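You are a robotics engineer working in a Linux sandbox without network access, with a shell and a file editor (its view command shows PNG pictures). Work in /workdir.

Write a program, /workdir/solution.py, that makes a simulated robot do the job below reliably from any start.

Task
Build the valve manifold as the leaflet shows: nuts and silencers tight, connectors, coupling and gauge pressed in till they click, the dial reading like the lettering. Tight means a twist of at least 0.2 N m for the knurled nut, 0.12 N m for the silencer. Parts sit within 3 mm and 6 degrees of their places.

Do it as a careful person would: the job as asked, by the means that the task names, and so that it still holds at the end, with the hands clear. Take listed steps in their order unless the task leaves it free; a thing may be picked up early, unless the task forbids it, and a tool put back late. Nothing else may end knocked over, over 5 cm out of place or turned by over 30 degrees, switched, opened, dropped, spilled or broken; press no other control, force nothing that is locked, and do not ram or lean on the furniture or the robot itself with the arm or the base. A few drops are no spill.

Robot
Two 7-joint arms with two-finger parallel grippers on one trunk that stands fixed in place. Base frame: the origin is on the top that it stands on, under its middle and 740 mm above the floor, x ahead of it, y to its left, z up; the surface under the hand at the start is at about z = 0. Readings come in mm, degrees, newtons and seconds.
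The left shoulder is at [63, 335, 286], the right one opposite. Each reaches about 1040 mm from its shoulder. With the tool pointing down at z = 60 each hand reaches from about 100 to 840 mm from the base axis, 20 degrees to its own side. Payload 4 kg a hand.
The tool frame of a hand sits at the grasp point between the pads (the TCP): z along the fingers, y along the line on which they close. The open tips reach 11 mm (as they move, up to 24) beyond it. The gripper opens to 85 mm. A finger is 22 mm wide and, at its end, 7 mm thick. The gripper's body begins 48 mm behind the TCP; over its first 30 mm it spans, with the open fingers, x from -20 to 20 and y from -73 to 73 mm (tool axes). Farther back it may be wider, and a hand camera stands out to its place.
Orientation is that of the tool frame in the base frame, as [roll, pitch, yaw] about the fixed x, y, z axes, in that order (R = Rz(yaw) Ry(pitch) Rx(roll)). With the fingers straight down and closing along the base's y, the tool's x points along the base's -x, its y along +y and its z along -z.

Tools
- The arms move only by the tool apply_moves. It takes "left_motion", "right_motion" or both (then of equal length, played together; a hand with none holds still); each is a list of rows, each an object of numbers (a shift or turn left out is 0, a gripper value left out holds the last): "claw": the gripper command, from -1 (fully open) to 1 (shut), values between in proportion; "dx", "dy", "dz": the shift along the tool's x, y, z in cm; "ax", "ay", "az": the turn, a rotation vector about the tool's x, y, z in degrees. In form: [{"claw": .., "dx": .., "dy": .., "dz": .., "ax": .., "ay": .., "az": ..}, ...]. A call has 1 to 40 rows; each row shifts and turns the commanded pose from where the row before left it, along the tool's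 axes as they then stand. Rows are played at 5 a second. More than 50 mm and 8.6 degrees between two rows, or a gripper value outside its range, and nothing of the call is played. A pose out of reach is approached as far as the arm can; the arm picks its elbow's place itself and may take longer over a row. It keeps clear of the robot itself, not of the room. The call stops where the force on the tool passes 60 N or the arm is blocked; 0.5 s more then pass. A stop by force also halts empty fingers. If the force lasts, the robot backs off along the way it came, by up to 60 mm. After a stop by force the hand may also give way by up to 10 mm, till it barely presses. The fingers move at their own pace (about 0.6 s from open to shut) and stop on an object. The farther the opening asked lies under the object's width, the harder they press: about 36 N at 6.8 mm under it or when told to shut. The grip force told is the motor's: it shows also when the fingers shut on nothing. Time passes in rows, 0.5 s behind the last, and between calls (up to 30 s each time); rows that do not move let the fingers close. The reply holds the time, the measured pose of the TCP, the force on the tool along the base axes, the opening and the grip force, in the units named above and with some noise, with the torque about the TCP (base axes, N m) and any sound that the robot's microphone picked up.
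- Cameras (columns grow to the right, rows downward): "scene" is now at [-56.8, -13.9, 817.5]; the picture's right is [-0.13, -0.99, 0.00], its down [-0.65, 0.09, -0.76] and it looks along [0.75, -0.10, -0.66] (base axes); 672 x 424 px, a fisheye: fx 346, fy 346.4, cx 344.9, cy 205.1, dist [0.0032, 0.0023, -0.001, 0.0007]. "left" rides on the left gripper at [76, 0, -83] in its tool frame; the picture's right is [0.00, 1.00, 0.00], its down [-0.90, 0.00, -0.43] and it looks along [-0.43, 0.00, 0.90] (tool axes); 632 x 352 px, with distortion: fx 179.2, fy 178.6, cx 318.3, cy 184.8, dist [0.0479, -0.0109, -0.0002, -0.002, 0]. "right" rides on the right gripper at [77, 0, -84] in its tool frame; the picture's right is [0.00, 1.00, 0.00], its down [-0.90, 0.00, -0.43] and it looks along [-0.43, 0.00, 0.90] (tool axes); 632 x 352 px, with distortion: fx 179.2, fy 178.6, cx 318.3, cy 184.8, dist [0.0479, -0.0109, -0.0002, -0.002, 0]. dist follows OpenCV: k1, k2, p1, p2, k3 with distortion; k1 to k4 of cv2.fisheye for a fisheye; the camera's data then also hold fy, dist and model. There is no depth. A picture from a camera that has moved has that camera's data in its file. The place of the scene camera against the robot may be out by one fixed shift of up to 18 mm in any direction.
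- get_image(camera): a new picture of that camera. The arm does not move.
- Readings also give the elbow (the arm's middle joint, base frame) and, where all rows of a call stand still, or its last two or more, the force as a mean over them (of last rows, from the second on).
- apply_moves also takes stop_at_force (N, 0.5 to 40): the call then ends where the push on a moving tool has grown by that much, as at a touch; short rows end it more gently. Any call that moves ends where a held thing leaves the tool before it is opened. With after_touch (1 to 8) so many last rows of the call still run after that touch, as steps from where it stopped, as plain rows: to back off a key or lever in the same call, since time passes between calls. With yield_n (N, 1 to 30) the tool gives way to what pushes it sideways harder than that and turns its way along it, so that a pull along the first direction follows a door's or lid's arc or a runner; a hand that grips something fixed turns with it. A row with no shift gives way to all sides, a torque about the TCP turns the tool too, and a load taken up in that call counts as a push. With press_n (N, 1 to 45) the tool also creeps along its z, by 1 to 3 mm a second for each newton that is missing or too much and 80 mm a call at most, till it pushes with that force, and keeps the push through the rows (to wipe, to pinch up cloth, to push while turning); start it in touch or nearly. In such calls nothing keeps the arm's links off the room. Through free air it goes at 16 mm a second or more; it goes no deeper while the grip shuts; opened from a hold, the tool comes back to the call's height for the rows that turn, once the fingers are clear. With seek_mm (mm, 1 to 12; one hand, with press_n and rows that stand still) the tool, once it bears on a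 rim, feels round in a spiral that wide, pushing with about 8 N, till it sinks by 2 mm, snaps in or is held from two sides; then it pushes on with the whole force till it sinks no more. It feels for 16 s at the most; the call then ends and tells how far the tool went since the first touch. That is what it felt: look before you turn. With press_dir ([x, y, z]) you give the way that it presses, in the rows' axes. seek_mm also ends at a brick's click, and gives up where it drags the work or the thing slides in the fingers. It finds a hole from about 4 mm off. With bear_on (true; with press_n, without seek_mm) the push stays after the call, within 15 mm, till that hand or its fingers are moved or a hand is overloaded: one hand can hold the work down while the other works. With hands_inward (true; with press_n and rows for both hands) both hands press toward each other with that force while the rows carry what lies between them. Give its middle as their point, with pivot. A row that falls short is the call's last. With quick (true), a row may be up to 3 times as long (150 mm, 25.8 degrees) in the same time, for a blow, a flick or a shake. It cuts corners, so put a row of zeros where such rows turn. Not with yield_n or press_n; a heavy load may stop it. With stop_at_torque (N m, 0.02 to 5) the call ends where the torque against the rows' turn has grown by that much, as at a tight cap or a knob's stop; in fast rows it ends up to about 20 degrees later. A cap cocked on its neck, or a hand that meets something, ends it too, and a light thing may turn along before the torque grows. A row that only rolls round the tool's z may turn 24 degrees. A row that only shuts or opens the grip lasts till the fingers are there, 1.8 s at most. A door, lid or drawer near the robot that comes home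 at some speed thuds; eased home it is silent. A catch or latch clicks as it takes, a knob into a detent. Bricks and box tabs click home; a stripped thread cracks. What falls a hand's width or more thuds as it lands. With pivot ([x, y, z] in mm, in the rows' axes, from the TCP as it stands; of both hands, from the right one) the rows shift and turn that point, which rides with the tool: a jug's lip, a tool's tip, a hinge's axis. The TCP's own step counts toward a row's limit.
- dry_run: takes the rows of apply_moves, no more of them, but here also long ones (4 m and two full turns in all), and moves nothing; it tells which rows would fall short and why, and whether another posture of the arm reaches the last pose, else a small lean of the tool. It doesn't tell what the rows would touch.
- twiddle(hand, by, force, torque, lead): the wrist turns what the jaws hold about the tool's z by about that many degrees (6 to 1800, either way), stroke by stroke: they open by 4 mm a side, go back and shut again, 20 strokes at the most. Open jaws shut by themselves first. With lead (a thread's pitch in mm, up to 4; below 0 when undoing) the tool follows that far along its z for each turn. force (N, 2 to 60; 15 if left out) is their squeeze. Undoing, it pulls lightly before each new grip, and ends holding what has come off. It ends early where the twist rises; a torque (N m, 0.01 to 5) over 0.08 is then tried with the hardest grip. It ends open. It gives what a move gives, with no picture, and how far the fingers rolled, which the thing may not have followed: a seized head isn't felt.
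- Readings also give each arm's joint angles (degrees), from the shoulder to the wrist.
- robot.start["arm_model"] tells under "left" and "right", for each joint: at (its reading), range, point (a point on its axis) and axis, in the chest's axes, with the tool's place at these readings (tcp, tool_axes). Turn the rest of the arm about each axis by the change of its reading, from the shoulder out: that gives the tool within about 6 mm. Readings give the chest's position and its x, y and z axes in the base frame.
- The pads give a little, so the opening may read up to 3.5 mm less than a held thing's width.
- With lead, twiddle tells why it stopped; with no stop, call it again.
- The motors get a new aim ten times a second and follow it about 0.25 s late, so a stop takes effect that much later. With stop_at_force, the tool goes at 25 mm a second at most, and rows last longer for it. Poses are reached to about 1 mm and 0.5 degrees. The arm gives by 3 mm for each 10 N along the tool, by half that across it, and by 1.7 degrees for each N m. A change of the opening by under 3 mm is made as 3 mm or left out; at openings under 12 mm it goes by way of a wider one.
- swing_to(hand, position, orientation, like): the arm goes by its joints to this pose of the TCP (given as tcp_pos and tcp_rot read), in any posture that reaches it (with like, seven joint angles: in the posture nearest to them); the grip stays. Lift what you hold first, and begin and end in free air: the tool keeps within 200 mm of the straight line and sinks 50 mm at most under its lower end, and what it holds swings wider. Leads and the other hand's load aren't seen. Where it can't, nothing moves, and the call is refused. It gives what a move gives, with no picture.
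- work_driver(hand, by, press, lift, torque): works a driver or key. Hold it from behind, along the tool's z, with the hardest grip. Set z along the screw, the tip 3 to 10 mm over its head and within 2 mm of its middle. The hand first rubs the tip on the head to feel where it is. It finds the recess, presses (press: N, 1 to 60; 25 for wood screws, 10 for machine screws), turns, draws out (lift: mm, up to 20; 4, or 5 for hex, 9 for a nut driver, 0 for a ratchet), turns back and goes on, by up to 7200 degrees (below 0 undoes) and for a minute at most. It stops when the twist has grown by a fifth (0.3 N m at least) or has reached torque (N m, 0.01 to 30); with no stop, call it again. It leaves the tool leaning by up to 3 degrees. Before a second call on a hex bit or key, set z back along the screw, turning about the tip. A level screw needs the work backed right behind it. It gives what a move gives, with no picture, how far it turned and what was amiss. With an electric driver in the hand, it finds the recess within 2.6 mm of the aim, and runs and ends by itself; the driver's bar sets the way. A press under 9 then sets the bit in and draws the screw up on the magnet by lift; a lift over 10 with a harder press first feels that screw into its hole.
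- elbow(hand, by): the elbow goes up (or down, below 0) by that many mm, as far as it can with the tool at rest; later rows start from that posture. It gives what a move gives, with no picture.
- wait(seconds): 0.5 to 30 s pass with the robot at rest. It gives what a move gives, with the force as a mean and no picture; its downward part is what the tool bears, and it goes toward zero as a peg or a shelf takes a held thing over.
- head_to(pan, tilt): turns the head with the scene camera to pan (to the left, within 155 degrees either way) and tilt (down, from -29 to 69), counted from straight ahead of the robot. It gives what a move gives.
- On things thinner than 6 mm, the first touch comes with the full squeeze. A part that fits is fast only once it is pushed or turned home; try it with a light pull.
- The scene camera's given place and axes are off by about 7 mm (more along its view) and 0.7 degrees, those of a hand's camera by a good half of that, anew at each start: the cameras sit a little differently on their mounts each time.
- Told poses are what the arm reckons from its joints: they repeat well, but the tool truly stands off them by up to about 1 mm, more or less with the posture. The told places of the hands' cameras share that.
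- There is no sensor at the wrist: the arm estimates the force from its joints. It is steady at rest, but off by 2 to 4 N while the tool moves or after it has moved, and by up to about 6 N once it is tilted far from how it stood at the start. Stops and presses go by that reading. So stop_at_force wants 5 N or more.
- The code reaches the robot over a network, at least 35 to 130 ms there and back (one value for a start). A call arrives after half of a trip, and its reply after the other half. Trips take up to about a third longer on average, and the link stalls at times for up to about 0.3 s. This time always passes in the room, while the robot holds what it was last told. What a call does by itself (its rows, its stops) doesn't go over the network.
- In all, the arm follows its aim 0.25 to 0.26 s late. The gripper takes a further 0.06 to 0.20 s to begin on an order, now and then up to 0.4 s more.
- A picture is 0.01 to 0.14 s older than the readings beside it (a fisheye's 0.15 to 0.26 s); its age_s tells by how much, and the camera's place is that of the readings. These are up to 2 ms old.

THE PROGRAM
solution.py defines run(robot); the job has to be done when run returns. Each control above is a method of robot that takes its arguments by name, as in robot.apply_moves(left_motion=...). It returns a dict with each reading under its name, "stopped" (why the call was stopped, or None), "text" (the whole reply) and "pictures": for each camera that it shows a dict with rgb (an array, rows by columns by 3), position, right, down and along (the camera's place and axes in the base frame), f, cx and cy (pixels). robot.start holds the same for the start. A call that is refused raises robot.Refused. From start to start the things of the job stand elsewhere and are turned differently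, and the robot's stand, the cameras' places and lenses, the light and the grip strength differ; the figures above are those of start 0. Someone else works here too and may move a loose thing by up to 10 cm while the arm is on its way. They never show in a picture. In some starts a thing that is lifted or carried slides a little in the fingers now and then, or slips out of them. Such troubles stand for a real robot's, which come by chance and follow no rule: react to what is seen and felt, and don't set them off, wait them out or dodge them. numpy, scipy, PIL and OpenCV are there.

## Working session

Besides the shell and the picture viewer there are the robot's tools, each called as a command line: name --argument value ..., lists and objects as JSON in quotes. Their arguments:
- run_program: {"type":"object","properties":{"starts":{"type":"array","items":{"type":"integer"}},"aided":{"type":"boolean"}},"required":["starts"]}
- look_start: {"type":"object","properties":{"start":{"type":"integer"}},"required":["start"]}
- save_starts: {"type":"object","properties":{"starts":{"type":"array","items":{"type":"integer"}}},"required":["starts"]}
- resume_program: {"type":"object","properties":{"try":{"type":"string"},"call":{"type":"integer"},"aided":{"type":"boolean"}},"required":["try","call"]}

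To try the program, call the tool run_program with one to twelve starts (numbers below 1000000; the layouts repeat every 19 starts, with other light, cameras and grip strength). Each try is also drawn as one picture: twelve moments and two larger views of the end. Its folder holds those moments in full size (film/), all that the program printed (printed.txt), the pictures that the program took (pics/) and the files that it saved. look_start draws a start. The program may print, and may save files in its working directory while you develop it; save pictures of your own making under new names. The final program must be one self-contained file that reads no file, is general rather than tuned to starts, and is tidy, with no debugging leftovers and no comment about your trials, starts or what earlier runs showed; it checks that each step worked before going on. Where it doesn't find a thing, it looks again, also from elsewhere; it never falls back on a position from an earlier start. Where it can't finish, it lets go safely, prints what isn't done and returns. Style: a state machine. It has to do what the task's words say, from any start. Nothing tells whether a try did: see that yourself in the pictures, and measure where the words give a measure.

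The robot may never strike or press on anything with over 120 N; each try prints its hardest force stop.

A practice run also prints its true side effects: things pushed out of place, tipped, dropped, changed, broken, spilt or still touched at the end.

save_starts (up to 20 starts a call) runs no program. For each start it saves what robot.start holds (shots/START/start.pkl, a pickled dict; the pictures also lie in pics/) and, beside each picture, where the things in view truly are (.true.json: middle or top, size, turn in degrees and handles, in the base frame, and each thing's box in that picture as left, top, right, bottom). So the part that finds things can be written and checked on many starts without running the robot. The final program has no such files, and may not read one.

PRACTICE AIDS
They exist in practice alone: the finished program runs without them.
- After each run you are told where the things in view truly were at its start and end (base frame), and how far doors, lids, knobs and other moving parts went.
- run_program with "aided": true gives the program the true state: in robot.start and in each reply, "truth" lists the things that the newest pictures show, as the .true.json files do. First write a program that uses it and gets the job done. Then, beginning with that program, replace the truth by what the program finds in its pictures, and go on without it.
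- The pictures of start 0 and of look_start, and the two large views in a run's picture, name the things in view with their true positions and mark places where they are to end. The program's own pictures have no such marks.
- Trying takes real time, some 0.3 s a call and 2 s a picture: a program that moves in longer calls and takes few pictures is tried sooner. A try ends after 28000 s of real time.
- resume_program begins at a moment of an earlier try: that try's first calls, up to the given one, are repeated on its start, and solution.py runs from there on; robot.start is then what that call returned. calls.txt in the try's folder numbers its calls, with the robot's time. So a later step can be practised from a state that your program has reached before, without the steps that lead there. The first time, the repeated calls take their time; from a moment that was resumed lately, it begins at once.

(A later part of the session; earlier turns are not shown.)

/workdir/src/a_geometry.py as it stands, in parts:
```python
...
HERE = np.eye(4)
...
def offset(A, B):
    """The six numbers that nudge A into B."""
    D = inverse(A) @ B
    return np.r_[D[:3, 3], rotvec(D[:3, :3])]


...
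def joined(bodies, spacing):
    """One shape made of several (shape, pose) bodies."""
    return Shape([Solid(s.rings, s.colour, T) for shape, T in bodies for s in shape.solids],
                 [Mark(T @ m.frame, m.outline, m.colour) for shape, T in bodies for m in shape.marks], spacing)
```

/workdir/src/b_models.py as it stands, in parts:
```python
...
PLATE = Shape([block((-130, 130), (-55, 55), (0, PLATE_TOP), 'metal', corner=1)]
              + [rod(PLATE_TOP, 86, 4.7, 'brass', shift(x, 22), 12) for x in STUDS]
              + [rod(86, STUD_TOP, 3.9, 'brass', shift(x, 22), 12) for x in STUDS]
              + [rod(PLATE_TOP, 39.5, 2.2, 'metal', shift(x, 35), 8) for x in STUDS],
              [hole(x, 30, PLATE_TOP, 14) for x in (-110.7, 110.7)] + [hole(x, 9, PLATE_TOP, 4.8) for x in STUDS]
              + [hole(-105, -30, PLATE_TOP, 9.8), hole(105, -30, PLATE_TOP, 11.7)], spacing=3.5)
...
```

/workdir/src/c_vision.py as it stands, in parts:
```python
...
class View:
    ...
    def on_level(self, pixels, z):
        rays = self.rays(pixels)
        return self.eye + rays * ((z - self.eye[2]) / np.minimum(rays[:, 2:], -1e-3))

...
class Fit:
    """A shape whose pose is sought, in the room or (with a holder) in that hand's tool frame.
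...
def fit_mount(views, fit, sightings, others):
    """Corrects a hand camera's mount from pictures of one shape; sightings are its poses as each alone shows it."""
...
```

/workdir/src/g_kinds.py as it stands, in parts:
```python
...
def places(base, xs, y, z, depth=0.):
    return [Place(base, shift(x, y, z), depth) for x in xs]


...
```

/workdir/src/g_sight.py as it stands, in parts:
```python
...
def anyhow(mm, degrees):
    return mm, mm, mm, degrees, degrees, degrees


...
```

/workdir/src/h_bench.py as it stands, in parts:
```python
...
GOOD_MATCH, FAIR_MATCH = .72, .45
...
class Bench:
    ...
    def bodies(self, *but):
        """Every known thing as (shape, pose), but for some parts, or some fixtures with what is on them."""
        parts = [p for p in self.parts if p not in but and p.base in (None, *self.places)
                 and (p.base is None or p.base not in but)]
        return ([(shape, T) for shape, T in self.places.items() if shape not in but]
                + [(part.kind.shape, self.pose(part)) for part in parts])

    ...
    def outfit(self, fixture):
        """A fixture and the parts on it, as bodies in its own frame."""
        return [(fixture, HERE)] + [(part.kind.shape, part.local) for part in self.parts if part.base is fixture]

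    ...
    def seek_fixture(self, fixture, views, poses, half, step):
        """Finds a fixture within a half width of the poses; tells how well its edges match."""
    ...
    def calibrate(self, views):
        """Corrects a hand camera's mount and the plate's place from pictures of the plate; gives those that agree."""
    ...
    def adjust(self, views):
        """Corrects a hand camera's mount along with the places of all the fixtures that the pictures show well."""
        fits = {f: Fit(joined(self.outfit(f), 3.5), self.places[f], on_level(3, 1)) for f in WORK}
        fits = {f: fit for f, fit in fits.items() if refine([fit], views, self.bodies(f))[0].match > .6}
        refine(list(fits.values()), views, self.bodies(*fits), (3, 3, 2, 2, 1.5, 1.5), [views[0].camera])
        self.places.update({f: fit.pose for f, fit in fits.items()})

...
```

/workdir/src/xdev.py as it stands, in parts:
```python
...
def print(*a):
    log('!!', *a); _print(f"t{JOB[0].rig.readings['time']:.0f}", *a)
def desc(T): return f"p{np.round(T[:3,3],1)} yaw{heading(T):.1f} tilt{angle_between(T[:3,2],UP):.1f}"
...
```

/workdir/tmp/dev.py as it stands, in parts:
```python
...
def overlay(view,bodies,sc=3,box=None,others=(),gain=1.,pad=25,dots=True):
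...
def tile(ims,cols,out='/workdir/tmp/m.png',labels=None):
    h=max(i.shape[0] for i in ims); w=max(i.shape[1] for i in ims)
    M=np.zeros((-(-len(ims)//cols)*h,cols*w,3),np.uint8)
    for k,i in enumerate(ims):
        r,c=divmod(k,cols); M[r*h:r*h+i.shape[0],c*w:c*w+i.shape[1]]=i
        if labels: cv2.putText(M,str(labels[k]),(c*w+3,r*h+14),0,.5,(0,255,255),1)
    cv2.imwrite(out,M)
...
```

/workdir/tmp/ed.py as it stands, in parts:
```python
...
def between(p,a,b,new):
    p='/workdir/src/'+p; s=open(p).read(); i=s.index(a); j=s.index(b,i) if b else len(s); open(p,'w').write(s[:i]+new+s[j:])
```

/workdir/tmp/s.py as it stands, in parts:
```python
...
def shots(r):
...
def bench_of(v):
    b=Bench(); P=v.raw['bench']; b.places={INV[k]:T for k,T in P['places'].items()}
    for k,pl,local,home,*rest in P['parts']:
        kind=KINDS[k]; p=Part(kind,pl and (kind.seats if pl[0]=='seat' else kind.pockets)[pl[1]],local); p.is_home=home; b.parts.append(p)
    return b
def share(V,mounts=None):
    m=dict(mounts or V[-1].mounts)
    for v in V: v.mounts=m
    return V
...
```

```bash
cd /workdir && cat src/l_job.py
```

```text
# ---------------------------------------------------------------------------
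# The job: a state machine in which every state returns the next one
# ---------------------------------------------------------------------------

CLEAR_POSES = {'left': moved(down(20), (130, 540, 360)), 'right': moved(down(180), (270, -260, 360))}
EFFORT_PER_SEAT = 20


def roll_rows(degrees):
    count = math.ceil(abs(degrees) / STROKE_STEP)
    return [{'az': degrees / count} for _ in range(count)]


class Job:
    def __init__(self, robot):
        self.rig, self.bench = Rig(robot), Bench()
        self.pilot = Pilot(self.rig, self.bench)
        self.scout = Scout(self.pilot)
        self.effort, self.attempts, self.views = collections.Counter(), 0, []
        self.kind = self.part = self.move = self.landing = None
        self.is_surveyed = self.is_fast = self.is_checked = False

    def run(self):
        state = self.survey
        while state:
            try:
                state = state()
            except (Setback, self.rig.robot.Refused) as trouble:
                print(f'Setback in {state.__name__}: {trouble}')
                self.effort[self.kind] += 1
                state = None if state == self.finish else self.recover
        for kind in KINDS:
            if self.bench.open_seats(kind):
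                print(f'Not done: {len(self.bench.open_seats(kind))} x {kind.name}')

    @property
    def arm(self):
        return self.pilot.arm

    def excess(self):
        """How far the effort spent on the present step has passed what it may take."""
        return self.effort[self.kind] - (EFFORT_PER_SEAT * len(self.kind.seats) if self.kind else 3)

    # Getting to know the bench

    def survey(self):
        """Takes the arms out of the picture and finds the fixtures with the head's camera."""
        rig, bench = self.rig, self.bench
        for arm, T in CLEAR_POSES.items():
            rig.move(arm, moved(rig.aims[arm], (370 - rig.aims[arm][2, 3]) * UP))
            rig.swing(arm, T, joints_for(arm, T))
        bench.places = {}
        bench.parts = [Part(kind, place, place.local) for kind in (SEALS, BODIES, COILS, NUTS) for place in kind.pockets]
        bench.seek_wall(self.scout.overview((LEAFLET, VALVE_TRAY, PLATE, FITTING_TRAY), 7. * self.effort[None]))
        return self.inspect

    def inspect(self):
        """Takes a closer look at the fixtures and finds the fittings."""
        bench, pilot = self.bench, self.pilot
        work = np.array([bench.places[fixture][:3, 3] for fixture in (PLATE, FITTING_TRAY)])
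        views = self.scout.use(min(ARMS, key=lambda arm: np.linalg.norm(work - SHOULDERS[arm], axis=1).max()))
        self.scout.find_again(FITTING_TRAY)
        for corner in ((-70, -110, 0), (-70, 110, 0), (70, 110, 0), (70, -110, 0)):
            views += filter(None, [pilot.look_at(carry(bench.places[FITTING_TRAY], corner), 300)])
        either_way = [bench.places[FITTING_TRAY] @ turn(2, yaw) for yaw in (0, 180)]
        bench.seek_fixture(FITTING_TRAY, views[-4:], either_way, 12, 4)
        for fixture in (LEAFLET, VALVE_TRAY):
            before = bench.places[fixture]
            if bench.seek_fixture(fixture, views, [before @ turn(2, a) for a in range(-6, 7, 3)], 60, 6) < FAIR_MATCH:
                bench.places[fixture] = before
            elif fixture is LEAFLET:
                bench.places[WALL] = bench.places[LEAFLET] @ inverse(before) @ bench.places[WALL]
        bench.adjust(views)
        self.scout.take_stock(views, bench.places[FITTING_TRAY][:3, 3], 260)
        pilot.margin, self.is_surveyed = 18., True
        return self.choose

    def search(self):
        return self.choose if self.scout.search(self.kind, self.bench.open_seats(self.kind)) else self.finish

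    def examine(self):
        self.scout.locate(self.part)
        return self.choose

    def look_again(self):
        """No move has been found: what is known of the parts and the plate may be out of date."""
        self.effort[self.kind] += 5
        self.pilot.refused.clear()
        self.scout.find_again(PLATE)
        for part in [part for part in self.bench.parts if part.kind is self.kind and not part.is_home]:
            self.scout.locate(part)
        return self.choose

    # Deciding

    def choose(self):
        """Picks the leaflet's next step, a part for it and a move for that part."""
        bench = self.bench
        kind = next((kind for kind in KINDS if bench.open_seats(kind)), None)
        if kind is None:
            return self.finish if self.is_checked else self.check_all
        self.kind, self.move, self.attempts, self.is_fast = kind, None, 0, False
        self.effort[kind] += 1
        if self.excess() > 0:
            return self.finish
        parts = [part for part in bench.parts if part.kind is kind and not part.is_home]
        if kind in bench.missing() and (bench.last_seen is not None or not parts):
            return self.search
        for part in [part for part in parts if not part.is_examined][:1]:
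            self.part = part
            return self.examine
        seats, stages = bench.open_seats(kind), STAGES
        for part in [part for part in parts if part.place in seats][:1]:
            parts, seats = [part], [part.place]
            stages = [Planner.in_place] if kind.thread or kind.clicks else STAGES
        planners = {part: Planner(bench, self.pilot.spaces(part), kind, seats) for part in parts}
        for stage in itertools.takewhile(lambda _: not self.move, stages):
            for part, planner in planners.items():
                source = part.place or Place(None, part.local), bench.pose(part)
                move = planner.best(stage, [source], self.move.cost if self.move else np.inf)
                if move:
                    self.part, self.move = part, move
        if not self.move:
            return self.search if kind in bench.missing() else self.look_again
        take = self.move.take
        bench.correct(self.part, moved(take.pose, (bench.pose(self.part) - take.pose)[2, 3] * UP)
                      if take is self.move.put else take.pose)
        self.head_for(self.move.put)
        return self.approach

    def head_for(self, put):
        self.move.put, self.landing = put, inverse(self.bench.pose(put.place)) @ put.pose

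    def goal(self):
        """The tool's pose with the held part where it is to be let go."""
        return self.bench.pose(self.move.put.place) @ self.landing @ self.pilot.hold.tool

    def height(self):
        return (self.pilot.tool - self.goal())[2, 3]

    # Taking a part

    def approach(self):
        """Brings the open hand over the part, and makes sure of where that lies."""
        pilot, part, take = self.pilot, self.part, self.move.take
        self.scout.use(self.move.arm)
        self.rig.grip(self.arm, take.opening)
        pilot.go(take.empty.top, take.empty.joints)
        self.views = []
        if self.sight_part():
            pilot.way_out = [take.empty.top]
            pilot.straight(self.bench.pose(part) @ inverse(take.pose) @ take.empty.bend)
            if self.sight_part():
                return self.grasp if take.opening else self.drag
            pilot.withdraw()
        return self.choose

    def sight_part(self):
        """Fits the part and its fixture anew; tells whether the planned grasp still suits."""
        bench, part, kind, take = self.bench, self.part, self.kind, self.move.take
        self.views.append(self.pilot.look())
        if part.base and not self.scout.track(part.base, self.views):
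            self.pilot.withdraw()
            self.scout.find_again(part.base)
            return False
        T = bench.pose(part)
        spot = self.scout.spot(kind, T, self.views, part)
        if spot.views:
            sighting = spot.judge(T, on_level(2.5, 4) if part.place or kind.rests_at(T) else anyhow(1.2, 2))
            if not part.place and (sighting.match < .6 or gap(sighting.pose, T)[0] > 2.5):
                sighting = max(sighting, spot.identify(), key=lambda sighting: sighting.merit)
            if not sighting.is_sure:
                part.is_examined = False
                return False
            T = sighting.pose
            if kind is GAUGES and self.move.put.place in kind.seats and take is not self.move.put:
                T = T @ turn(2, needle_turn(spot.views, [T] * len(spot.views)) or 0.)
            bench.correct(part, T)
        return np.linalg.norm((T - take.pose)[:2, 3]) < 3 and gap(T, take.pose)[1] < 6

    def grasp(self):
        pilot, part, take = self.pilot, self.part, self.move.take
        aim, direction = self.bench.pose(part) @ take.hold.tool, take.empty.direction
        goal = pilot.true_to(aim)
        pilot.straight(moved(goal, 40 * direction))
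        pilot.way_out.insert(0, moved(goal, 45 * direction))
        short = pilot.feel(goal)
        if self.rig.readings['stopped'] and short < 3.5:
            pilot.straight(moved(pilot.tool, 2 * direction), settle=True)
        if short > 3.5 or abs(self.rig.grip(self.arm, 0) - take.hold.width) > 3:
            self.rig.grip(self.arm, take.opening)
            self.distrust(take.hold, 12)
            part.is_examined = False
            raise Setback(f'the fingers have missed the {self.kind.name}')
        x, _, z = offset(aim, pilot.tool)[:3]
        pilot.hold = take.hold.at(take.hold.tool @ shift(x, 0, z))
        self.bench.parts.remove(part)
        if take is self.move.put:
            return self.tighten if self.kind.thread else self.press
        return self.lift

    def distrust(self, failed, cost):
        for hold in holds_of(self.kind):
            hold.cost += cost * (hold.width == failed.width and abs(hold.lean - failed.lean) < 8)

    def lift(self):
        pilot, take = self.pilot, self.move.take
        pilot.way_out = [moved(pilot.tool, (take.loaded.bend - take.tool)[:3, 3]), take.loaded.top]
        pilot.straight(pilot.way_out[0], 5., stop_at_force=20)
        pilot.withdraw()
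        return self.carry

    def drag(self):
        pilot, part, take, put = self.pilot, self.part, self.move.take, self.move.put
        pilot.way_out.insert(0, pilot.tool)
        pilot.feel(moved(self.bench.pose(part) @ take.hold.tool, -4 * take.empty.direction), 5.)
        self.rig.aims[self.arm] = pilot.tool
        pilot.press(self.rig.rows_to(self.arm, moved(pilot.tool, (put.tool - take.tool)[:3, 3]), 3.), 7.)
        pilot.way_out = [put.empty.bend, put.empty.top]
        self.bench.correct(part, blend(take.pose, put.pose, .7))
        part.is_examined = False
        pilot.withdraw()
        return self.choose

    # Putting it down

    def carry(self):
        put = self.move.put
        self.pilot.go(put.loaded.top, put.loaded.joints)
        self.views = []
        return self.insert if self.sight_goal() else self.rethink

    def sight_goal(self):
        """Fits the held part and the fixture anew; tells whether the planned stance still suits."""
        pilot, put = self.pilot, self.move.put
        self.views.append(pilot.look())
        held = self.scout.measure_hold(self.views[-1], 1. if self.part.place else 1.5)
        if self.has_slipped():
            raise Setback(f'the {self.kind.name} has slipped out')
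        if held is None:
            return False
        if self.kind is GAUGES and put.place in GAUGES.seats:
            held = held @ turn(2, needle_turn(self.views, [view.tools[self.arm] @ held for view in self.views]) or 0.)
        pilot.hold = pilot.hold.at(inverse(held))
        if put.place.base and not self.scout.track(put.place.base, self.views):
            pilot.withdraw()
            self.scout.find_again(put.place.base)
            return False
        distance, angle = gap(self.goal(), put.tool)
        return distance < 3.5 and angle < 5

    def has_slipped(self):
        return self.rig.width(self.arm) < self.pilot.hold.width / 2

    def rethink(self):
        """Finds a stance for the part as it is held now; after some attempts, no longer at a seat."""
        self.attempts += 1
        self.effort[self.kind] += .5
        seats = [seat for seat in self.kind.seats if self.bench.is_free(seat)]
        seats *= self.move.put.place in self.kind.seats and self.attempts < 5
        planner = Planner(self.bench, {self.arm: self.pilot.space(self.arm)}, self.kind, seats)
        put = planner.place_for(self.arm, self.pilot.hold, self.attempts < 7)
        if put is None or self.attempts > 9:
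            return self.let_go
        self.head_for(put)
        return self.carry

    def insert(self):
        """Lines the part up over its place and lowers it until it touches."""
        pilot, put, kind = self.pilot, self.move.put, self.kind
        direction, on_seat = put.loaded.direction, put.place in kind.seats
        over = (put.place.depth + 7 if put.place.depth else 30) * direction
        pilot.way_out = [put.loaded.top]
        pilot.straight(moved(self.goal(), over), 10.)
        if not self.sight_goal():
            pilot.withdraw()
            return self.rethink
        goal, self.rig.sounds = pilot.true_to(self.goal()), ''
        pilot.straight(moved(goal, over - 2 * direction))
        pilot.way_out.insert(0, moved(goal, over))
        pilot.feel(moved(goal, -2 * direction))
        if self.has_slipped():
            raise Setback(f'the {kind.name} has slipped out')
        if on_seat and kind.clicks:
            return self.press
        highest = 2.5 + (kind.thread.height if on_seat and kind.thread else 0.)
        if self.height() > highest and put.place.depth:
            pilot.press([STILL] * 3, 10., seek_mm=4)
        if self.height() > highest + 3 * (not put.place.depth):
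            return self.back_off
        return self.tighten if on_seat and kind.thread and put.hold.is_straight and pilot.hold.is_straight else self.release

    def back_off(self):
        """The part hasn't gone in; if it won't come out either, it stays."""
        self.attempts += 1
        if not self.rig.move(self.arm, moved(self.pilot.tool, (self.move.put.place.depth + 7) * UP), 3., stop_at_force=12):
            self.pilot.feel(self.goal())
            self.is_fast = self.kind.clicks
            return self.release
        self.pilot.way_out = [self.move.put.loaded.top]
        self.pilot.withdraw()
        return self.rethink

    def press(self):
        """Feels for the hole and presses the part in until it clicks."""
        for force, options in ((28., {'seek_mm': 4}), (38., {})):
            self.pilot.press([STILL] * 3, force, **options)
            self.is_fast = any(word in self.rig.sounds for word in ('snap', 'click'))
            if self.is_fast or self.height() > 4:
                break
        return self.release if self.is_fast else self.back_off

    def tighten(self):
        """Runs the part down in long strokes, then turns it until the twist has risen to the torque."""
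        rig, arm, thread, part = self.rig, self.arm, self.kind.thread, self.part
        (low, high), width, start = self.move.put.arc, self.pilot.hold.width, rig.aims[self.arm]
        height, full = self.height(), 360 * thread.height / thread.lead
        part.turned = max(part.turned, full - 360 * (height + .7) / thread.lead)
        roll, turned = 0., 0.
        while not self.is_fast and turned < full + 720:
            if part.turned < full - 400:
                by = min(high - roll, full - 380 - part.turned)
                reply = rig.play(arm, [{'claw': claw(width - 3)}] + roll_rows(by) + [STILL])
                rig.aims[arm] = rig.aims[arm] @ turn(2, by)
                if reply['stopped'] or abs(rig.width(arm) - width) > 3.5:
                    break
                rig.grip(arm, width + 8)
            else:
                by = min(high - roll, 90.)
                reply = rig.call('twiddle', hand=arm, by=by, force=15, lead=thread.lead, torque=thread.torque)
                rig.aims[arm], self.is_fast = self.pilot.tool, 'rose to the torque' in (reply['stopped'] or '')
                if reply['stopped']:
                    break
            turned, part.turned = turned + by, part.turned + by
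            lower = start @ shift(z=min(thread.lead * turned / 360, max(height - .5, 0.))) @ turn(2, roll + by)
            rig.play(arm, rig.rows_to(arm, lower, 5.) + roll_rows(low - roll - by))
            rig.aims[arm], roll = lower @ turn(2, low - roll - by), low
        return self.release

    def release(self):
        pilot, put, turned = self.pilot, self.move.put, self.part.turned
        if put.place.base:
            T = self.bench.pose(put.place) @ pose(R=self.landing[:3, :3])
        else:
            T = pilot.tool @ inverse(pilot.hold.tool)
        self.rig.grip(self.arm, put.opening)
        self.part, pilot.hold = self.bench.add(self.kind, T, put.place if put.place.base else None), None
        self.part.turned, self.part.is_examined = turned, True
        pilot.way_out = [put.empty.top]
        pilot.straight(moved(pilot.tool, 45 * put.empty.direction), 10.)
        self.views = [pilot.look()]
        pilot.withdraw()
        pilot.refused.clear()
        return self.verify if put.place.base else self.choose

    def verify(self):
        """Sees whether the part stands in its place; if in doubt, from two more sides."""
        bench, part, kind = self.bench, self.part, self.kind
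        is_loose = (kind.thread or kind.clicks) and not self.is_fast
        for attempt in range(2):
            if attempt:
                self.views = self.pilot.look_round([carry(bench.pose(part), kind.shape.middle)] * 2, 200)
            self.scout.track(part.base, self.views)
            sighting = self.scout.standing(kind, part.place, bench.pose(part), self.views, part)
            is_down = sighting and (sighting.pose - bench.pose(part))[2, 3] < 2.5
            if is_down or sighting and is_loose:
                break
        if not sighting:
            bench.lose(part)
        elif is_down and not is_loose and part.place in kind.seats:
            part.is_home = True
        else:
            bench.correct(part, sighting.pose)
        return self.choose

    # Troubles, and the end

    def recover(self):
        """Gets the hand into free air again."""
        pilot = self.pilot
        self.rig.aims[self.arm] = pilot.tool
        if pilot.hold and self.has_slipped():
            pilot.hold, self.bench.last_seen = None, pilot.tool[:3, 3]
            self.distrust(self.move.take.hold, 3)
        if self.excess() > 6:
            return self.finish
        pilot.withdraw()
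        if not self.is_surveyed:
            return self.survey if self.excess() <= 0 else self.finish
        return self.rethink if pilot.hold else self.choose

    def let_go(self):
        """Lowers a part for which there is no stance onto the table, as it is held."""
        pilot = self.pilot
        planner = Planner(self.bench, {self.arm: pilot.space(self.arm)}, self.kind, [])
        for spot, roll in itertools.product(planner.open_spots(self.arm), ROLLS):
            over = pose(spot + pilot.tool[2, 3] * UP, (roll @ pilot.tool)[:3, :3])
            joints = pilot.space(self.arm).postures([over, moved(over, (45 - over[2, 3]) * UP)], 0.)
            if joints:
                pilot.go(over, joints[0])
                break
        pilot.way_out = [pilot.tool]
        pilot.feel(moved(pilot.tool, -pilot.tool[2, 3] * UP))
        self.rig.grip(self.arm, pilot.hold.width + 14)
        pilot.hold, self.bench.last_seen = None, pilot.tool[:3, 3]
        pilot.withdraw()
        return self.choose

    def check_all(self):
        """A last look at the whole manifold; a part that is no longer in its place is looked at closely."""
        self.is_checked = True
        bench = self.bench
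        views = self.pilot.look_round([carry(bench.places[PLATE], (x, 0, 60)) for x in (-60, 60, 0)], 230)
        if views and self.scout.track(PLATE, views):
            for part in [part for part in bench.parts if part.kind.thread or part.kind.clicks]:
                if not self.scout.standing(part.kind, part.place, bench.pose(part), views, part):
                    self.kind, self.part, self.views, self.is_fast = part.kind, part, views, True
                    part.is_home = False
                    self.verify()
        return self.choose

    def finish(self):
        if self.pilot.hold:
            self.let_go()
        self.pilot.withdraw()
        for arm in (self.arm, other(self.arm)):
            self.pilot.park(arm)


def run(robot):
    Job(robot).run()
```

```bash
cd /workdir && cat tmp/s.py && cat tmp/lg.sh && cat tmp/ed.py && grep -n "^def " tmp/dev.py && head -60 runs/019_start8/log.txt | cut -c1-170
```

```text
exec(open('/workdir/tmp/dev.py').read())
INV={v:k for k,v in NAMES.items()}; INV['wall']=WALL
def rundir(r): return glob.glob(f'/workdir/runs/{r}*')[0]
def shots(r):
    S=pickle.load(open(rundir(r)+'/shots.pkl','rb')); V=[]
    class L:
        def __len__(s): return len(S)
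        def __getitem__(s,i):
            if isinstance(i,slice): return [s[k] for k in range(*i.indices(len(S)))]
            d=S[i]
            if 'v' not in d: v=mkview(d,dict(d['mounts'])); v.tag=d['tag']; v.raw=d; v.number=i; d['v']=v
            return d['v']
    return L()
def bench_of(v):
    b=Bench(); P=v.raw['bench']; b.places={INV[k]:T for k,T in P['places'].items()}
    for k,pl,local,home,*rest in P['parts']:
        kind=KINDS[k]; p=Part(kind,pl and (kind.seats if pl[0]=='seat' else kind.pockets)[pl[1]],local); p.is_home=home; b.parts.append(p)
    return b
def share(V,mounts=None):
    m=dict(mounts or V[-1].mounts)
    for v in V: v.mounts=m
    return V
def shown(v,b=None,sc=1.5,box=None,extra=(),**k):
    b=b or bench_of(v); return overlay(v,[x for x in b.bodies() if x[0] not in (WALL,)]+list(extra),sc,box,**k)
def around(v,p,r=50):
    px=v.project(np.asarray(p)+r*CUBE*(1,1,.6)); c=v.project(np.asarray(p,float)[None])[0]; h=max(np.abs(px-c).max()*.75,20)
    a=np.clip(c-h,0,[v.columns-10,v.rows-10]).astype(int); b=np.clip(c+h,10,[v.columns,v.rows]).astype(int); return (a[0],a[1],b[0],b[1])
class FakeRig:
    def __init__(s,v): s.v=v; s.readings=v.raw; s.mounts=v.mounts
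    tool=Rig.tool; joints=Rig.joints; width=Rig.width; limbs=Rig.limbs
def crew(v,b=None):
    p=Pilot(FakeRig(v),b or bench_of(v)); p.arm=v.camera; p.margin=18.; d=v.raw
    if d['hold']: p.hold=Hold(KINDS[d['kind']].shape,*d['hold'])
    return p,Scout(p)
def dst(s):
    t = s.tool
    return f"lean{angle_between(t[:3,2],-UP):.0f}{'^' if t[2,0]>0 else 'v'} sl{math.degrees(math.asin(abs(t[2,1]))):.0f} op{s.opening-s.hold.width:.0f} arc{s.arc} at{s.pose[:3,3].round()}"
#!/bin/sh
# lg.sh run [from] [to]  compact log
awk -v a=${2:-0} -v b=${3:-99999} '/^\[/{t=substr($1,2)+0} t>=a&&t<=b' /workdir/runs/$1*/log.txt | sed -e 's/ *look #\([0-9]*\) .*/#\1/' -e 's/stopped in row [0-9]* ([a-z]* hand): //' -e 's/apply_moves //' -e 's/the force on the tool changed.* heard/force heard/' -e 's/  */ /g' -e 's/\[ /[/g' -e "s/{'by': [^}]*}//g" -e 's/ stop:None//' -e 's/ heard:None//' -e "s/{'stop_at_force': 7.0} //" -e 's/ F\[[^]]*\]//' -e 's/ nominal [0-9.]*//' -e 's/ arc(0, 168)//g' -e 's/-0\. /0 /g; s/-0\.\]/0]/g' | grep -v '^ refit [a-z]* m0.[89][0-9] d\[-*0[.0-9]* -*0[.0-9]* -*0[.0-9]* *\]' | awk '/^\[/{if(l)print l; l=$1" "$3; next} {l=l"|"$0} END{print l}' | grep -v '^\[[0-9]*s \(lift\|choose\)$' | cut -c1-${W:-330}
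def sub(p,old,new):
    p='/workdir/src/'+p; s=open(p).read(); assert s.count(old)==1,(p,old,s.count(old)); open(p,'w').write(s.replace(old,new))
def between(p,a,b,new):
    p='/workdir/src/'+p; s=open(p).read(); i=s.index(a); j=s.index(b,i) if b else len(s); open(p,'w').write(s[:i]+new+s[j:])
5:def rpy(a): return Rotation.from_euler('xyz',a,degrees=True).as_matrix()
6:def mkview(s,mounts):
10:def load(run,mounts=None):
18:def overlay(view,bodies,sc=3,box=None,others=(),gain=1.,pad=25,dots=True):
37:def tile(ims,cols,out='/workdir/tmp/m.png',labels=None):
44:def ortho(view,T,xr,yr,sc,grid=5,gain=1.):
55:def desc(T): return f"p{np.round(T[:3,3],2)} yaw{heading(T):.2f} tilt{angle_between(T[:3,2],UP):.2f}"
56:def fitdims(build,dims,poses,views,others=(),free=None,sigma=(3,3,3,2,2,2),its=4,reach=(3,2,1.5,1.5),holder=None,prior=2.):
85:def bundle(groups,views,cams=None,its=8,reach=(4,3,2,1.5),others=(),focal=False,quiet=False):
138:def layout(n):
141:def truth(n):
144:def close(n,calibrated=False):
148:def close2(n):
[0s c0] survey  left
    look #0 scene
    look #1 scene
    look #2 scene
    seek aflet m0.51 d[0. 0. 0.]
    seek parts m0.63 d[0. 0. 0.]
    seek plate m0.66 d[0. 0. 0.]
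    seek tings m0.55 d[0. 0. 0.]
[23s c13] inspect  left
    look #3 left
    seek plate m0.43 d[14.1 -5.7  1. ]
    look #4 left
    look #5 left
    look #6 left
    calibrate n0 [0. 0. 0. 0. 0. 0.]
    look #7 left
    calibrate n0 [0. 0. 0. 0. 0. 0.]
    look #8 left
    calibrate n0 [0. 0. 0. 0. 0. 0.]
!! Setback in inspect: the pictures of the plate disagree
[74s c33] recover  left
[74s c33] survey  left
    look #9 scene
    look #10 scene
    look #11 scene
    seek aflet m0.51 d[0. 0. 0.]
    seek parts m0.61 d[0. 0. 0.]
    seek plate m0.65 d[0. 0. 0.]
    seek tings m0.58 d[0. 0. 0.]
[93s c46] inspect  left
    look #12 left
    seek plate m0.42 d[14.6 -5.8  1.1]
    look #13 left
    look #14 left
    look #15 left
    calibrate n0 [0. 0. 0. 0. 0. 0.]
    look #16 left
    calibrate n0 [0. 0. 0. 0. 0. 0.]
    look #17 left
    calibrate n0 [0. 0. 0. 0. 0. 0.]
!! Setback in inspect: the pictures of the plate disagree
[144s c66] recover  left
[144s c66] survey  left
    look #18 scene
    look #19 scene
    look #20 scene
    seek aflet m0.56 d[0. 0. 0.]
    seek parts m0.58 d[0. 0. 0.]
    seek plate m0.63 d[0. 0. 0.]
    seek tings m0.57 d[0. 0. 0.]
[163s c79] inspect  left
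    look #21 left
    seek plate m0.43 d[14.6 -5.8  1. ]
    look #22 left
    look #23 left
    look #24 left
    calibrate n0 [0. 0. 0. 0. 0. 0.]
    look #25 left
    calibrate n0 [0. 0. 0. 0. 0. 0.]
    look #26 left
```

```bash
cd /workdir && sed -n 1,55p tmp/dev.py && cat > tmp/c1.py <<'E'
exec(open('/workdir/tmp/s.py').read())
S=shots('019_start8'); ims=[]
for i in (3,4,5,6):
    v=S[i]; b=bench_of(S[4]); ims.append(overlay(v,[(PLATE,b.places[PLATE])],1.2,(0,0,632,352)))
tile(ims,2)
E
python tmp/c1.py
```

```text
import sys,pickle,time,glob,os
import numpy as np
np.set_printoptions(precision=2,suppress=True,linewidth=170)
for f in sorted(glob.glob('/workdir/src/[a-l]_*.py')): exec(compile(open(f).read(),f,'exec'))
def rpy(a): return Rotation.from_euler('xyz',a,degrees=True).as_matrix()
def mkview(s,mounts):
    if 'png' in s['pic'] and 'rgb' not in s['pic']: s['pic']['rgb']=cv2.imdecode(s['pic']['png'],1)
    return View(s['cam'],s['pic'],mounts,{a:pose(s[a+'_tcp_pos'],rpy(s[a+'_tcp_rot'])) for a in ARMS},{a:s[a+'_gripper_width'] for a in ARMS},
      np.concatenate([link_balls(a,np.array(s[a+'_joint angles'])) for a in ARMS]+[hand_balls(pose(s[a+'_tcp_pos'],rpy(s[a+'_tcp_rot']))) for a in ARMS if a!=s['cam']]))
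def load(run,mounts=None):
    if not os.path.isdir(f'/workdir/runs/{run}'): run=os.path.basename(glob.glob(f'/workdir/runs/{run}_*')[0])
    S=pickle.load(open(f'/workdir/runs/{run}/shots.pkl','rb'))
    if mounts is None and os.path.exists(f'/workdir/runs/{run}/extra.pkl'): mounts=pickle.load(open(f'/workdir/runs/{run}/extra.pkl','rb')).get('mounts')
    mounts=mounts or {c:np.eye(4) for c in ('left','right','scene')}
    V=[mkview(s,mounts) for s in S]
    for v,s in zip(V,S): v.tag=s['tag']; v.raw=s
    return V,mounts
def overlay(view,bodies,sc=3,box=None,others=(),gain=1.,pad=25,dots=True):
    im=view.rgb[:,:,::-1]
    if gain!=1: im=(255*(im/255.)**(1/gain)).astype(np.uint8)
    pts=[]
    for i,(sh,T) in enumerate(bodies):
        idx,o=visible_edges(view,sh,T,[b for j,b in enumerate(bodies) if j!=i]+list(others)+view.hands())
        pts.append(view.project(carry(T,sh.points[idx])))
    pts=np.concatenate(pts) if pts else np.zeros((0,2))
    if box=='auto':
        if len(pts)==0: box=(0,0,40,40)
        else:
            a=np.maximum(pts.min(0)-pad,0).astype(int); b=np.minimum(pts.max(0)+pad,[view.columns,view.rows]).astype(int); box=(a[0],a[1],b[0],b[1])
    x0,y0,x1,y1=box or (0,0,view.columns,view.rows)
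    if sc>20: sc=sc/max(x1-x0,y1-y0)
    im=cv2.resize(np.ascontiguousarray(im[y0:y1,x0:x1]),None,fx=sc,fy=sc,interpolation=cv2.INTER_CUBIC)
    if dots:
      for p in pts:
        c=((p-[x0,y0]+.5)*sc-.5); cv2.circle(im,(int(round(c[0])),int(round(c[1]))),1 if sc>2.5 else 0,(0,255,0),-1)
    return im
def tile(ims,cols,out='/workdir/tmp/m.png',labels=None):
    h=max(i.shape[0] for i in ims); w=max(i.shape[1] for i in ims)
    M=np.zeros((-(-len(ims)//cols)*h,cols*w,3),np.uint8)
    for k,i in enumerate(ims):
        r,c=divmod(k,cols); M[r*h:r*h+i.shape[0],c*w:c*w+i.shape[1]]=i
        if labels: cv2.putText(M,str(labels[k]),(c*w+3,r*h+14),0,.5,(0,255,255),1)
    cv2.imwrite(out,M)
def ortho(view,T,xr,yr,sc,grid=5,gain=1.):
    xs=np.arange(xr[0],xr[1],1/sc); ys=np.arange(yr[1],yr[0],-1/sc)
    X,Y=np.meshgrid(xs,ys); uv=view.project(carry(T,np.stack([X,Y,0*X],-1))).astype(np.float32)
    im=cv2.remap(np.ascontiguousarray(view.rgb[:,:,::-1]),uv[...,0],uv[...,1],cv2.INTER_CUBIC)
    if gain!=1: im=(255*(im/255.)**(1/gain)).astype(np.uint8)
    if grid:
        for x in np.arange(np.ceil(xr[0]/grid)*grid,xr[1],grid):
            for y in np.arange(np.ceil(yr[0]/grid)*grid,yr[1],grid):
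                c=(int(round((x-xr[0])*sc)),int(round((yr[1]-y)*sc)))
                cv2.drawMarker(im,c,(0,0,255) if x==0 or y==0 else (0,255,0),cv2.MARKER_CROSS,5 if x%(2*grid)==0 and y%(2*grid)==0 else 2,1)
    return im
def desc(T): return f"p{np.round(T[:3,3],2)} yaw{heading(T):.2f} tilt{angle_between(T[:3,2],UP):.2f}"
```

View /workdir/tmp/m.png

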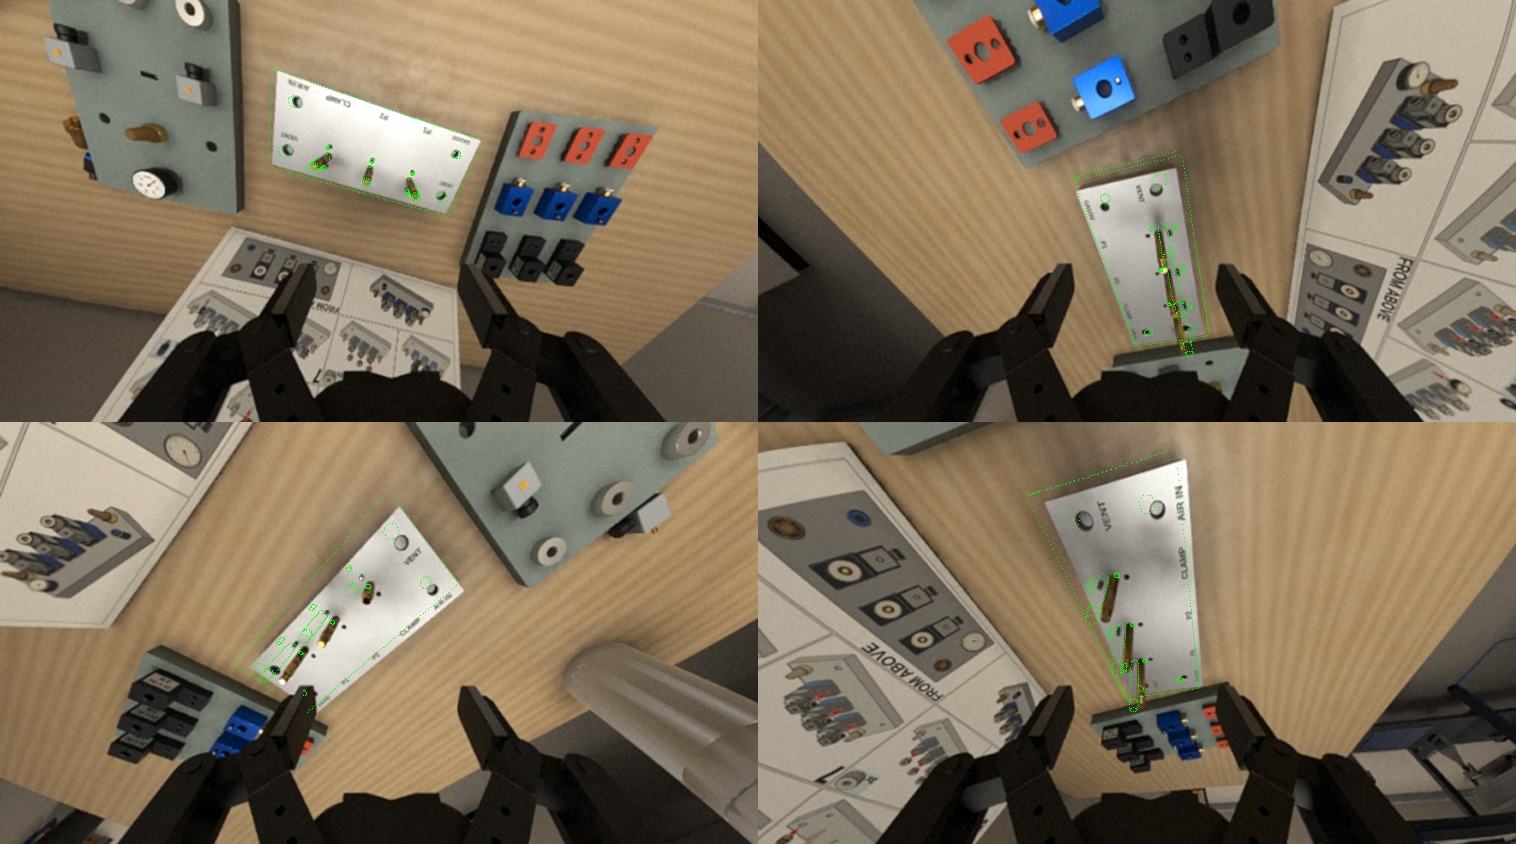

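```bash
cd /workdir && cat > tmp/e1.py <<'E'
exec(open('/workdir/tmp/ed.py').read())
between('h_bench.py','    def calibrate(self, views):','    def adjust(self','''    def calibrate(self, views):
        """Corrects a hand camera's mount and the plate's place from pictures of the plate; gives those that agree."""
        shape, others = joined(self.outfit(PLATE), 3.5), self.bodies(PLATE)
        for half in (28, 8):
            start, sightings = self.places[PLATE], {}
            for view in views:
                self.seek_fixture(PLATE, [view], [start], half, 4)
                fit, = refine([Fit(shape, self.places[PLATE], anyhow(8, 1.5))], [view], others, (6, 5, 4, 3, 2, 2, 1.5))
                self.places[PLATE] = start
                if fit.match > GOOD_MATCH:
                    sightings[view] = fit.pose
            if len(sightings) < 2:
                return []
            fit = Fit(shape, start, on_level(10, 3))
            fit_mount(list(sightings), fit, list(sightings.values()), others)
            self.places[PLATE] = fit.pose
        return [view for view in sightings
                if refine([Fit(shape, fit.pose, on_level(.1, .1))], [view], others, [1.5])[0].match > GOOD_MATCH]

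''')
E
python tmp/e1.py; cat > tmp/c2.py <<'E'
exec(open('/workdir/tmp/s.py').read())
_rf=refine
def refine(fits,views,*a,**k):
    r=_rf(fits,views,*a,**k)
    if len(views)==1 and fits and fits[0].sigma[0] in (8,.1): print(f' {views[0].number}:{fits[0].match:.2f}',end='')
    return r
for run,ids in (('019_start8',(3,4,5,6)),('019_start0',(89,90,91,92)),('019_start0',(3,4,5,6)),('019_start3',(3,4,5,6)),('019_start6',(3,4,5,6)),('018_start4',(3,4,5,6))):
    S=shots(run); V=share([S[i] for i in ids],S[ids[0]].mounts); b=bench_of(V[1]); t=time.time()
    g=b.calibrate(V); print('\n',run,V[0].camera,len(g),offset(HERE,V[0].mounts[V[0].camera]),desc(b.places[PLATE]),f'{time.time()-t:.1f}s')
E
python tmp/c2.py
```

```text
 3:0.98 4:0.82 5:0.78 6:0.93 3:0.98 4:0.93 5:0.95 6:0.86 3:0.98 4:0.94 5:0.95 6:0.87
 019_start8 left 4 [ -2.32  -3.26 -12.94  -0.11  -0.06  -0.11] p[410.22 258.59   0.  ] yaw-136.55 tilt0.00 3.1s
 89:0.90 90:0.87 91:0.91 92:0.82 89:0.90 90:0.87 91:0.91 92:0.88 89:0.90 90:0.88 91:0.90 92:0.89
 019_start0 left 4 [ -3.15   1.01 -11.29  -0.21  -0.16   0.25] p[ 318.45 -192.09    0.19] yaw3.38 tilt0.03 4.6s
 3:0.93 4:0.77 5:0.94 6:0.93 3:0.94 4:0.78 5:0.95 6:0.93 3:0.94 4:0.78 5:0.94 6:0.92
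 019_start0 right 4 [ 1.04 -0.93  0.48 -0.24 -0.44  0.83] p[ 319.95 -191.37    0.  ] yaw3.13 tilt0.00 2.9s
 3:0.97 4:0.93 5:0.97 6:0.98 3:0.97 4:0.93 5:0.97 6:0.98 3:0.97 4:0.91 5:0.97 6:0.98
 019_start3 right 4 [ 2.33 -1.54  2.32 -0.14 -0.05  0.22] p[ 258.38 -193.98    0.02] yaw-47.97 tilt0.00 3.0s
 3:0.97 4:0.96 5:0.95 6:0.43 3:0.97 4:0.96 5:0.95 6:0.82 3:0.97 4:0.94 5:0.96 6:0.86
 019_start6 left 4 [ 0.72 -5.07 -0.92  0.45 -0.14  0.04] p[478.73 303.07  -0.01] yaw93.02 tilt0.00 2.9s
 3:0.97 4:0.97 5:0.97 6:0.98 3:0.97 4:0.97 5:0.97 6:0.98 3:0.97 4:0.98 5:0.97 6:0.96
 018_start4 left 4 [-0.67  3.25 -0.47 -0.01  0.35  0.46] p[427.75 307.29  -0.03] yaw4.51 tilt0.01 2.6s
```

```bash
cd /workdir && grep -n "no free way" runs/019_start6/log.txt | head -2; awk '/no free way/{c++} c<3' runs/019_start6/log.txt | tail -42 | cut -c1-220
```

```text
743:!! Setback in carry: there is no free way
775:!! Setback in carry: there is no free way
    identify connector c2.7 m0.01 M2.51 p[-113.6  294.8   12. ] yaw61.9 tilt90.0
    identify connector c2.7 m0.04 M2.92 p[-116.   262.1   22.8] yaw124.6 tilt71.7
    identify gauge c2.7 m0.10 M2.60 p[-56.8 325.9  14.4] yaw61.0 tilt25.0
    identify gauge c2.5 m0.05 M2.64 p[-109.2  275.9   14.8] yaw53.9 tilt33.5
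    identify gauge c2.4 m0.05 M2.65 p[-119.5  259.6   14.4] yaw108.0 tilt25.2
    identify connector c2.6 m0.04 M2.30 p[-102.5  276.    11.7] yaw10.9 tilt10.5
    identify connector c2.8 m0.09 M2.13 p[-48.9 334.1  22.2] yaw-25.0 tilt71.9
    identify connector c2.6 m0.04 M2.27 p[-116.4  260.6   10.6] yaw7.1 tilt5.6
    identify gauge c2.5 m0.05 M2.20 p[-101.9  280.4   15.2] yaw39.5 tilt31.0
    identify gauge c2.6 m0.10 M2.12 p[-56.4 325.3  15.2] yaw16.4 tilt25.8
    identify gauge c2.5 m0.03 M2.21 p[-119.4  261.2   14.5] yaw122.8 tilt33.2
    look #144 right
    look #145 right
    refit tings m0.99 d[-1.5 -1.3 -0. ]
    identify connector c1.8 m0.89 M2.25 p[-24.5 179.8  11.1] yaw-87.4 tilt90.8
    identify connector c2.7 m0.08 M2.93 p[-90.3 280.8  11. ] yaw9.2 tilt14.4
    identify connector c2.7 m0.00 M2.64 p[-119.1  257.    10.4] yaw11.8 tilt7.1
    identify gauge c2.9 m0.02 M3.04 p[-99.9 279.2  15.5] yaw95.1 tilt24.9
    identify gauge c2.8 m0.06 M3.02 p[-114.1  260.1   14.4] yaw110.5 tilt26.9
    identify gauge c2.8 m0.06 M2.77 p[-79.4 290.6  15.5] yaw25.4 tilt15.7
    add connector p[-24.5 179.8  11.1] yaw-87.4 tilt90.8 loose
    identify gauge c2.8 m0.08 M2.47 p[-96.  269.9  16. ] yaw23.5 tilt13.0
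    identify gauge c2.8 m0.06 M2.40 p[-71.2 295.5  15.2] yaw-10.5 tilt13.4
    identify gauge c2.6 m0.08 M2.35 p[-122.7  241.8   15.9] yaw-131.4 tilt14.9
[1938s c913] choose connector right
[1938s c913] examine connector right
    look #146 right
    look #147 right
    identify connector c1.4 m0.84 M1.91 p[-23.5 180.9  12. ] yaw-92.5 tilt90.0
    add connector p[-23.5 180.9  12. ] yaw-92.5 tilt90.0 loose
[1962s c921] choose connector right
  PLAN right c51 w24 pocket | lean45^ sl0 op14 arc(0, 168) at[-24. 181.  12.] | lean45v sl0 op14 arc(0, 168) at[166.  33.  22.] cpu2
[1962s c921] approach connector right
    look #148 right
    part c2.3 m0.79 [ 0.2 -0.   0.2  0.   0.1 -0. ]
    look #149 right
    part c2.6 m0.85 [ 0.1 -0.   0.1  0.  -0.5 -0. ]
[1983s c929] grasp connector right
    feel short0.5 miss[0.2 0.2] 
    grip 24.1
[1988s c932] lift connector right
[1993s c935] carry connector right
```

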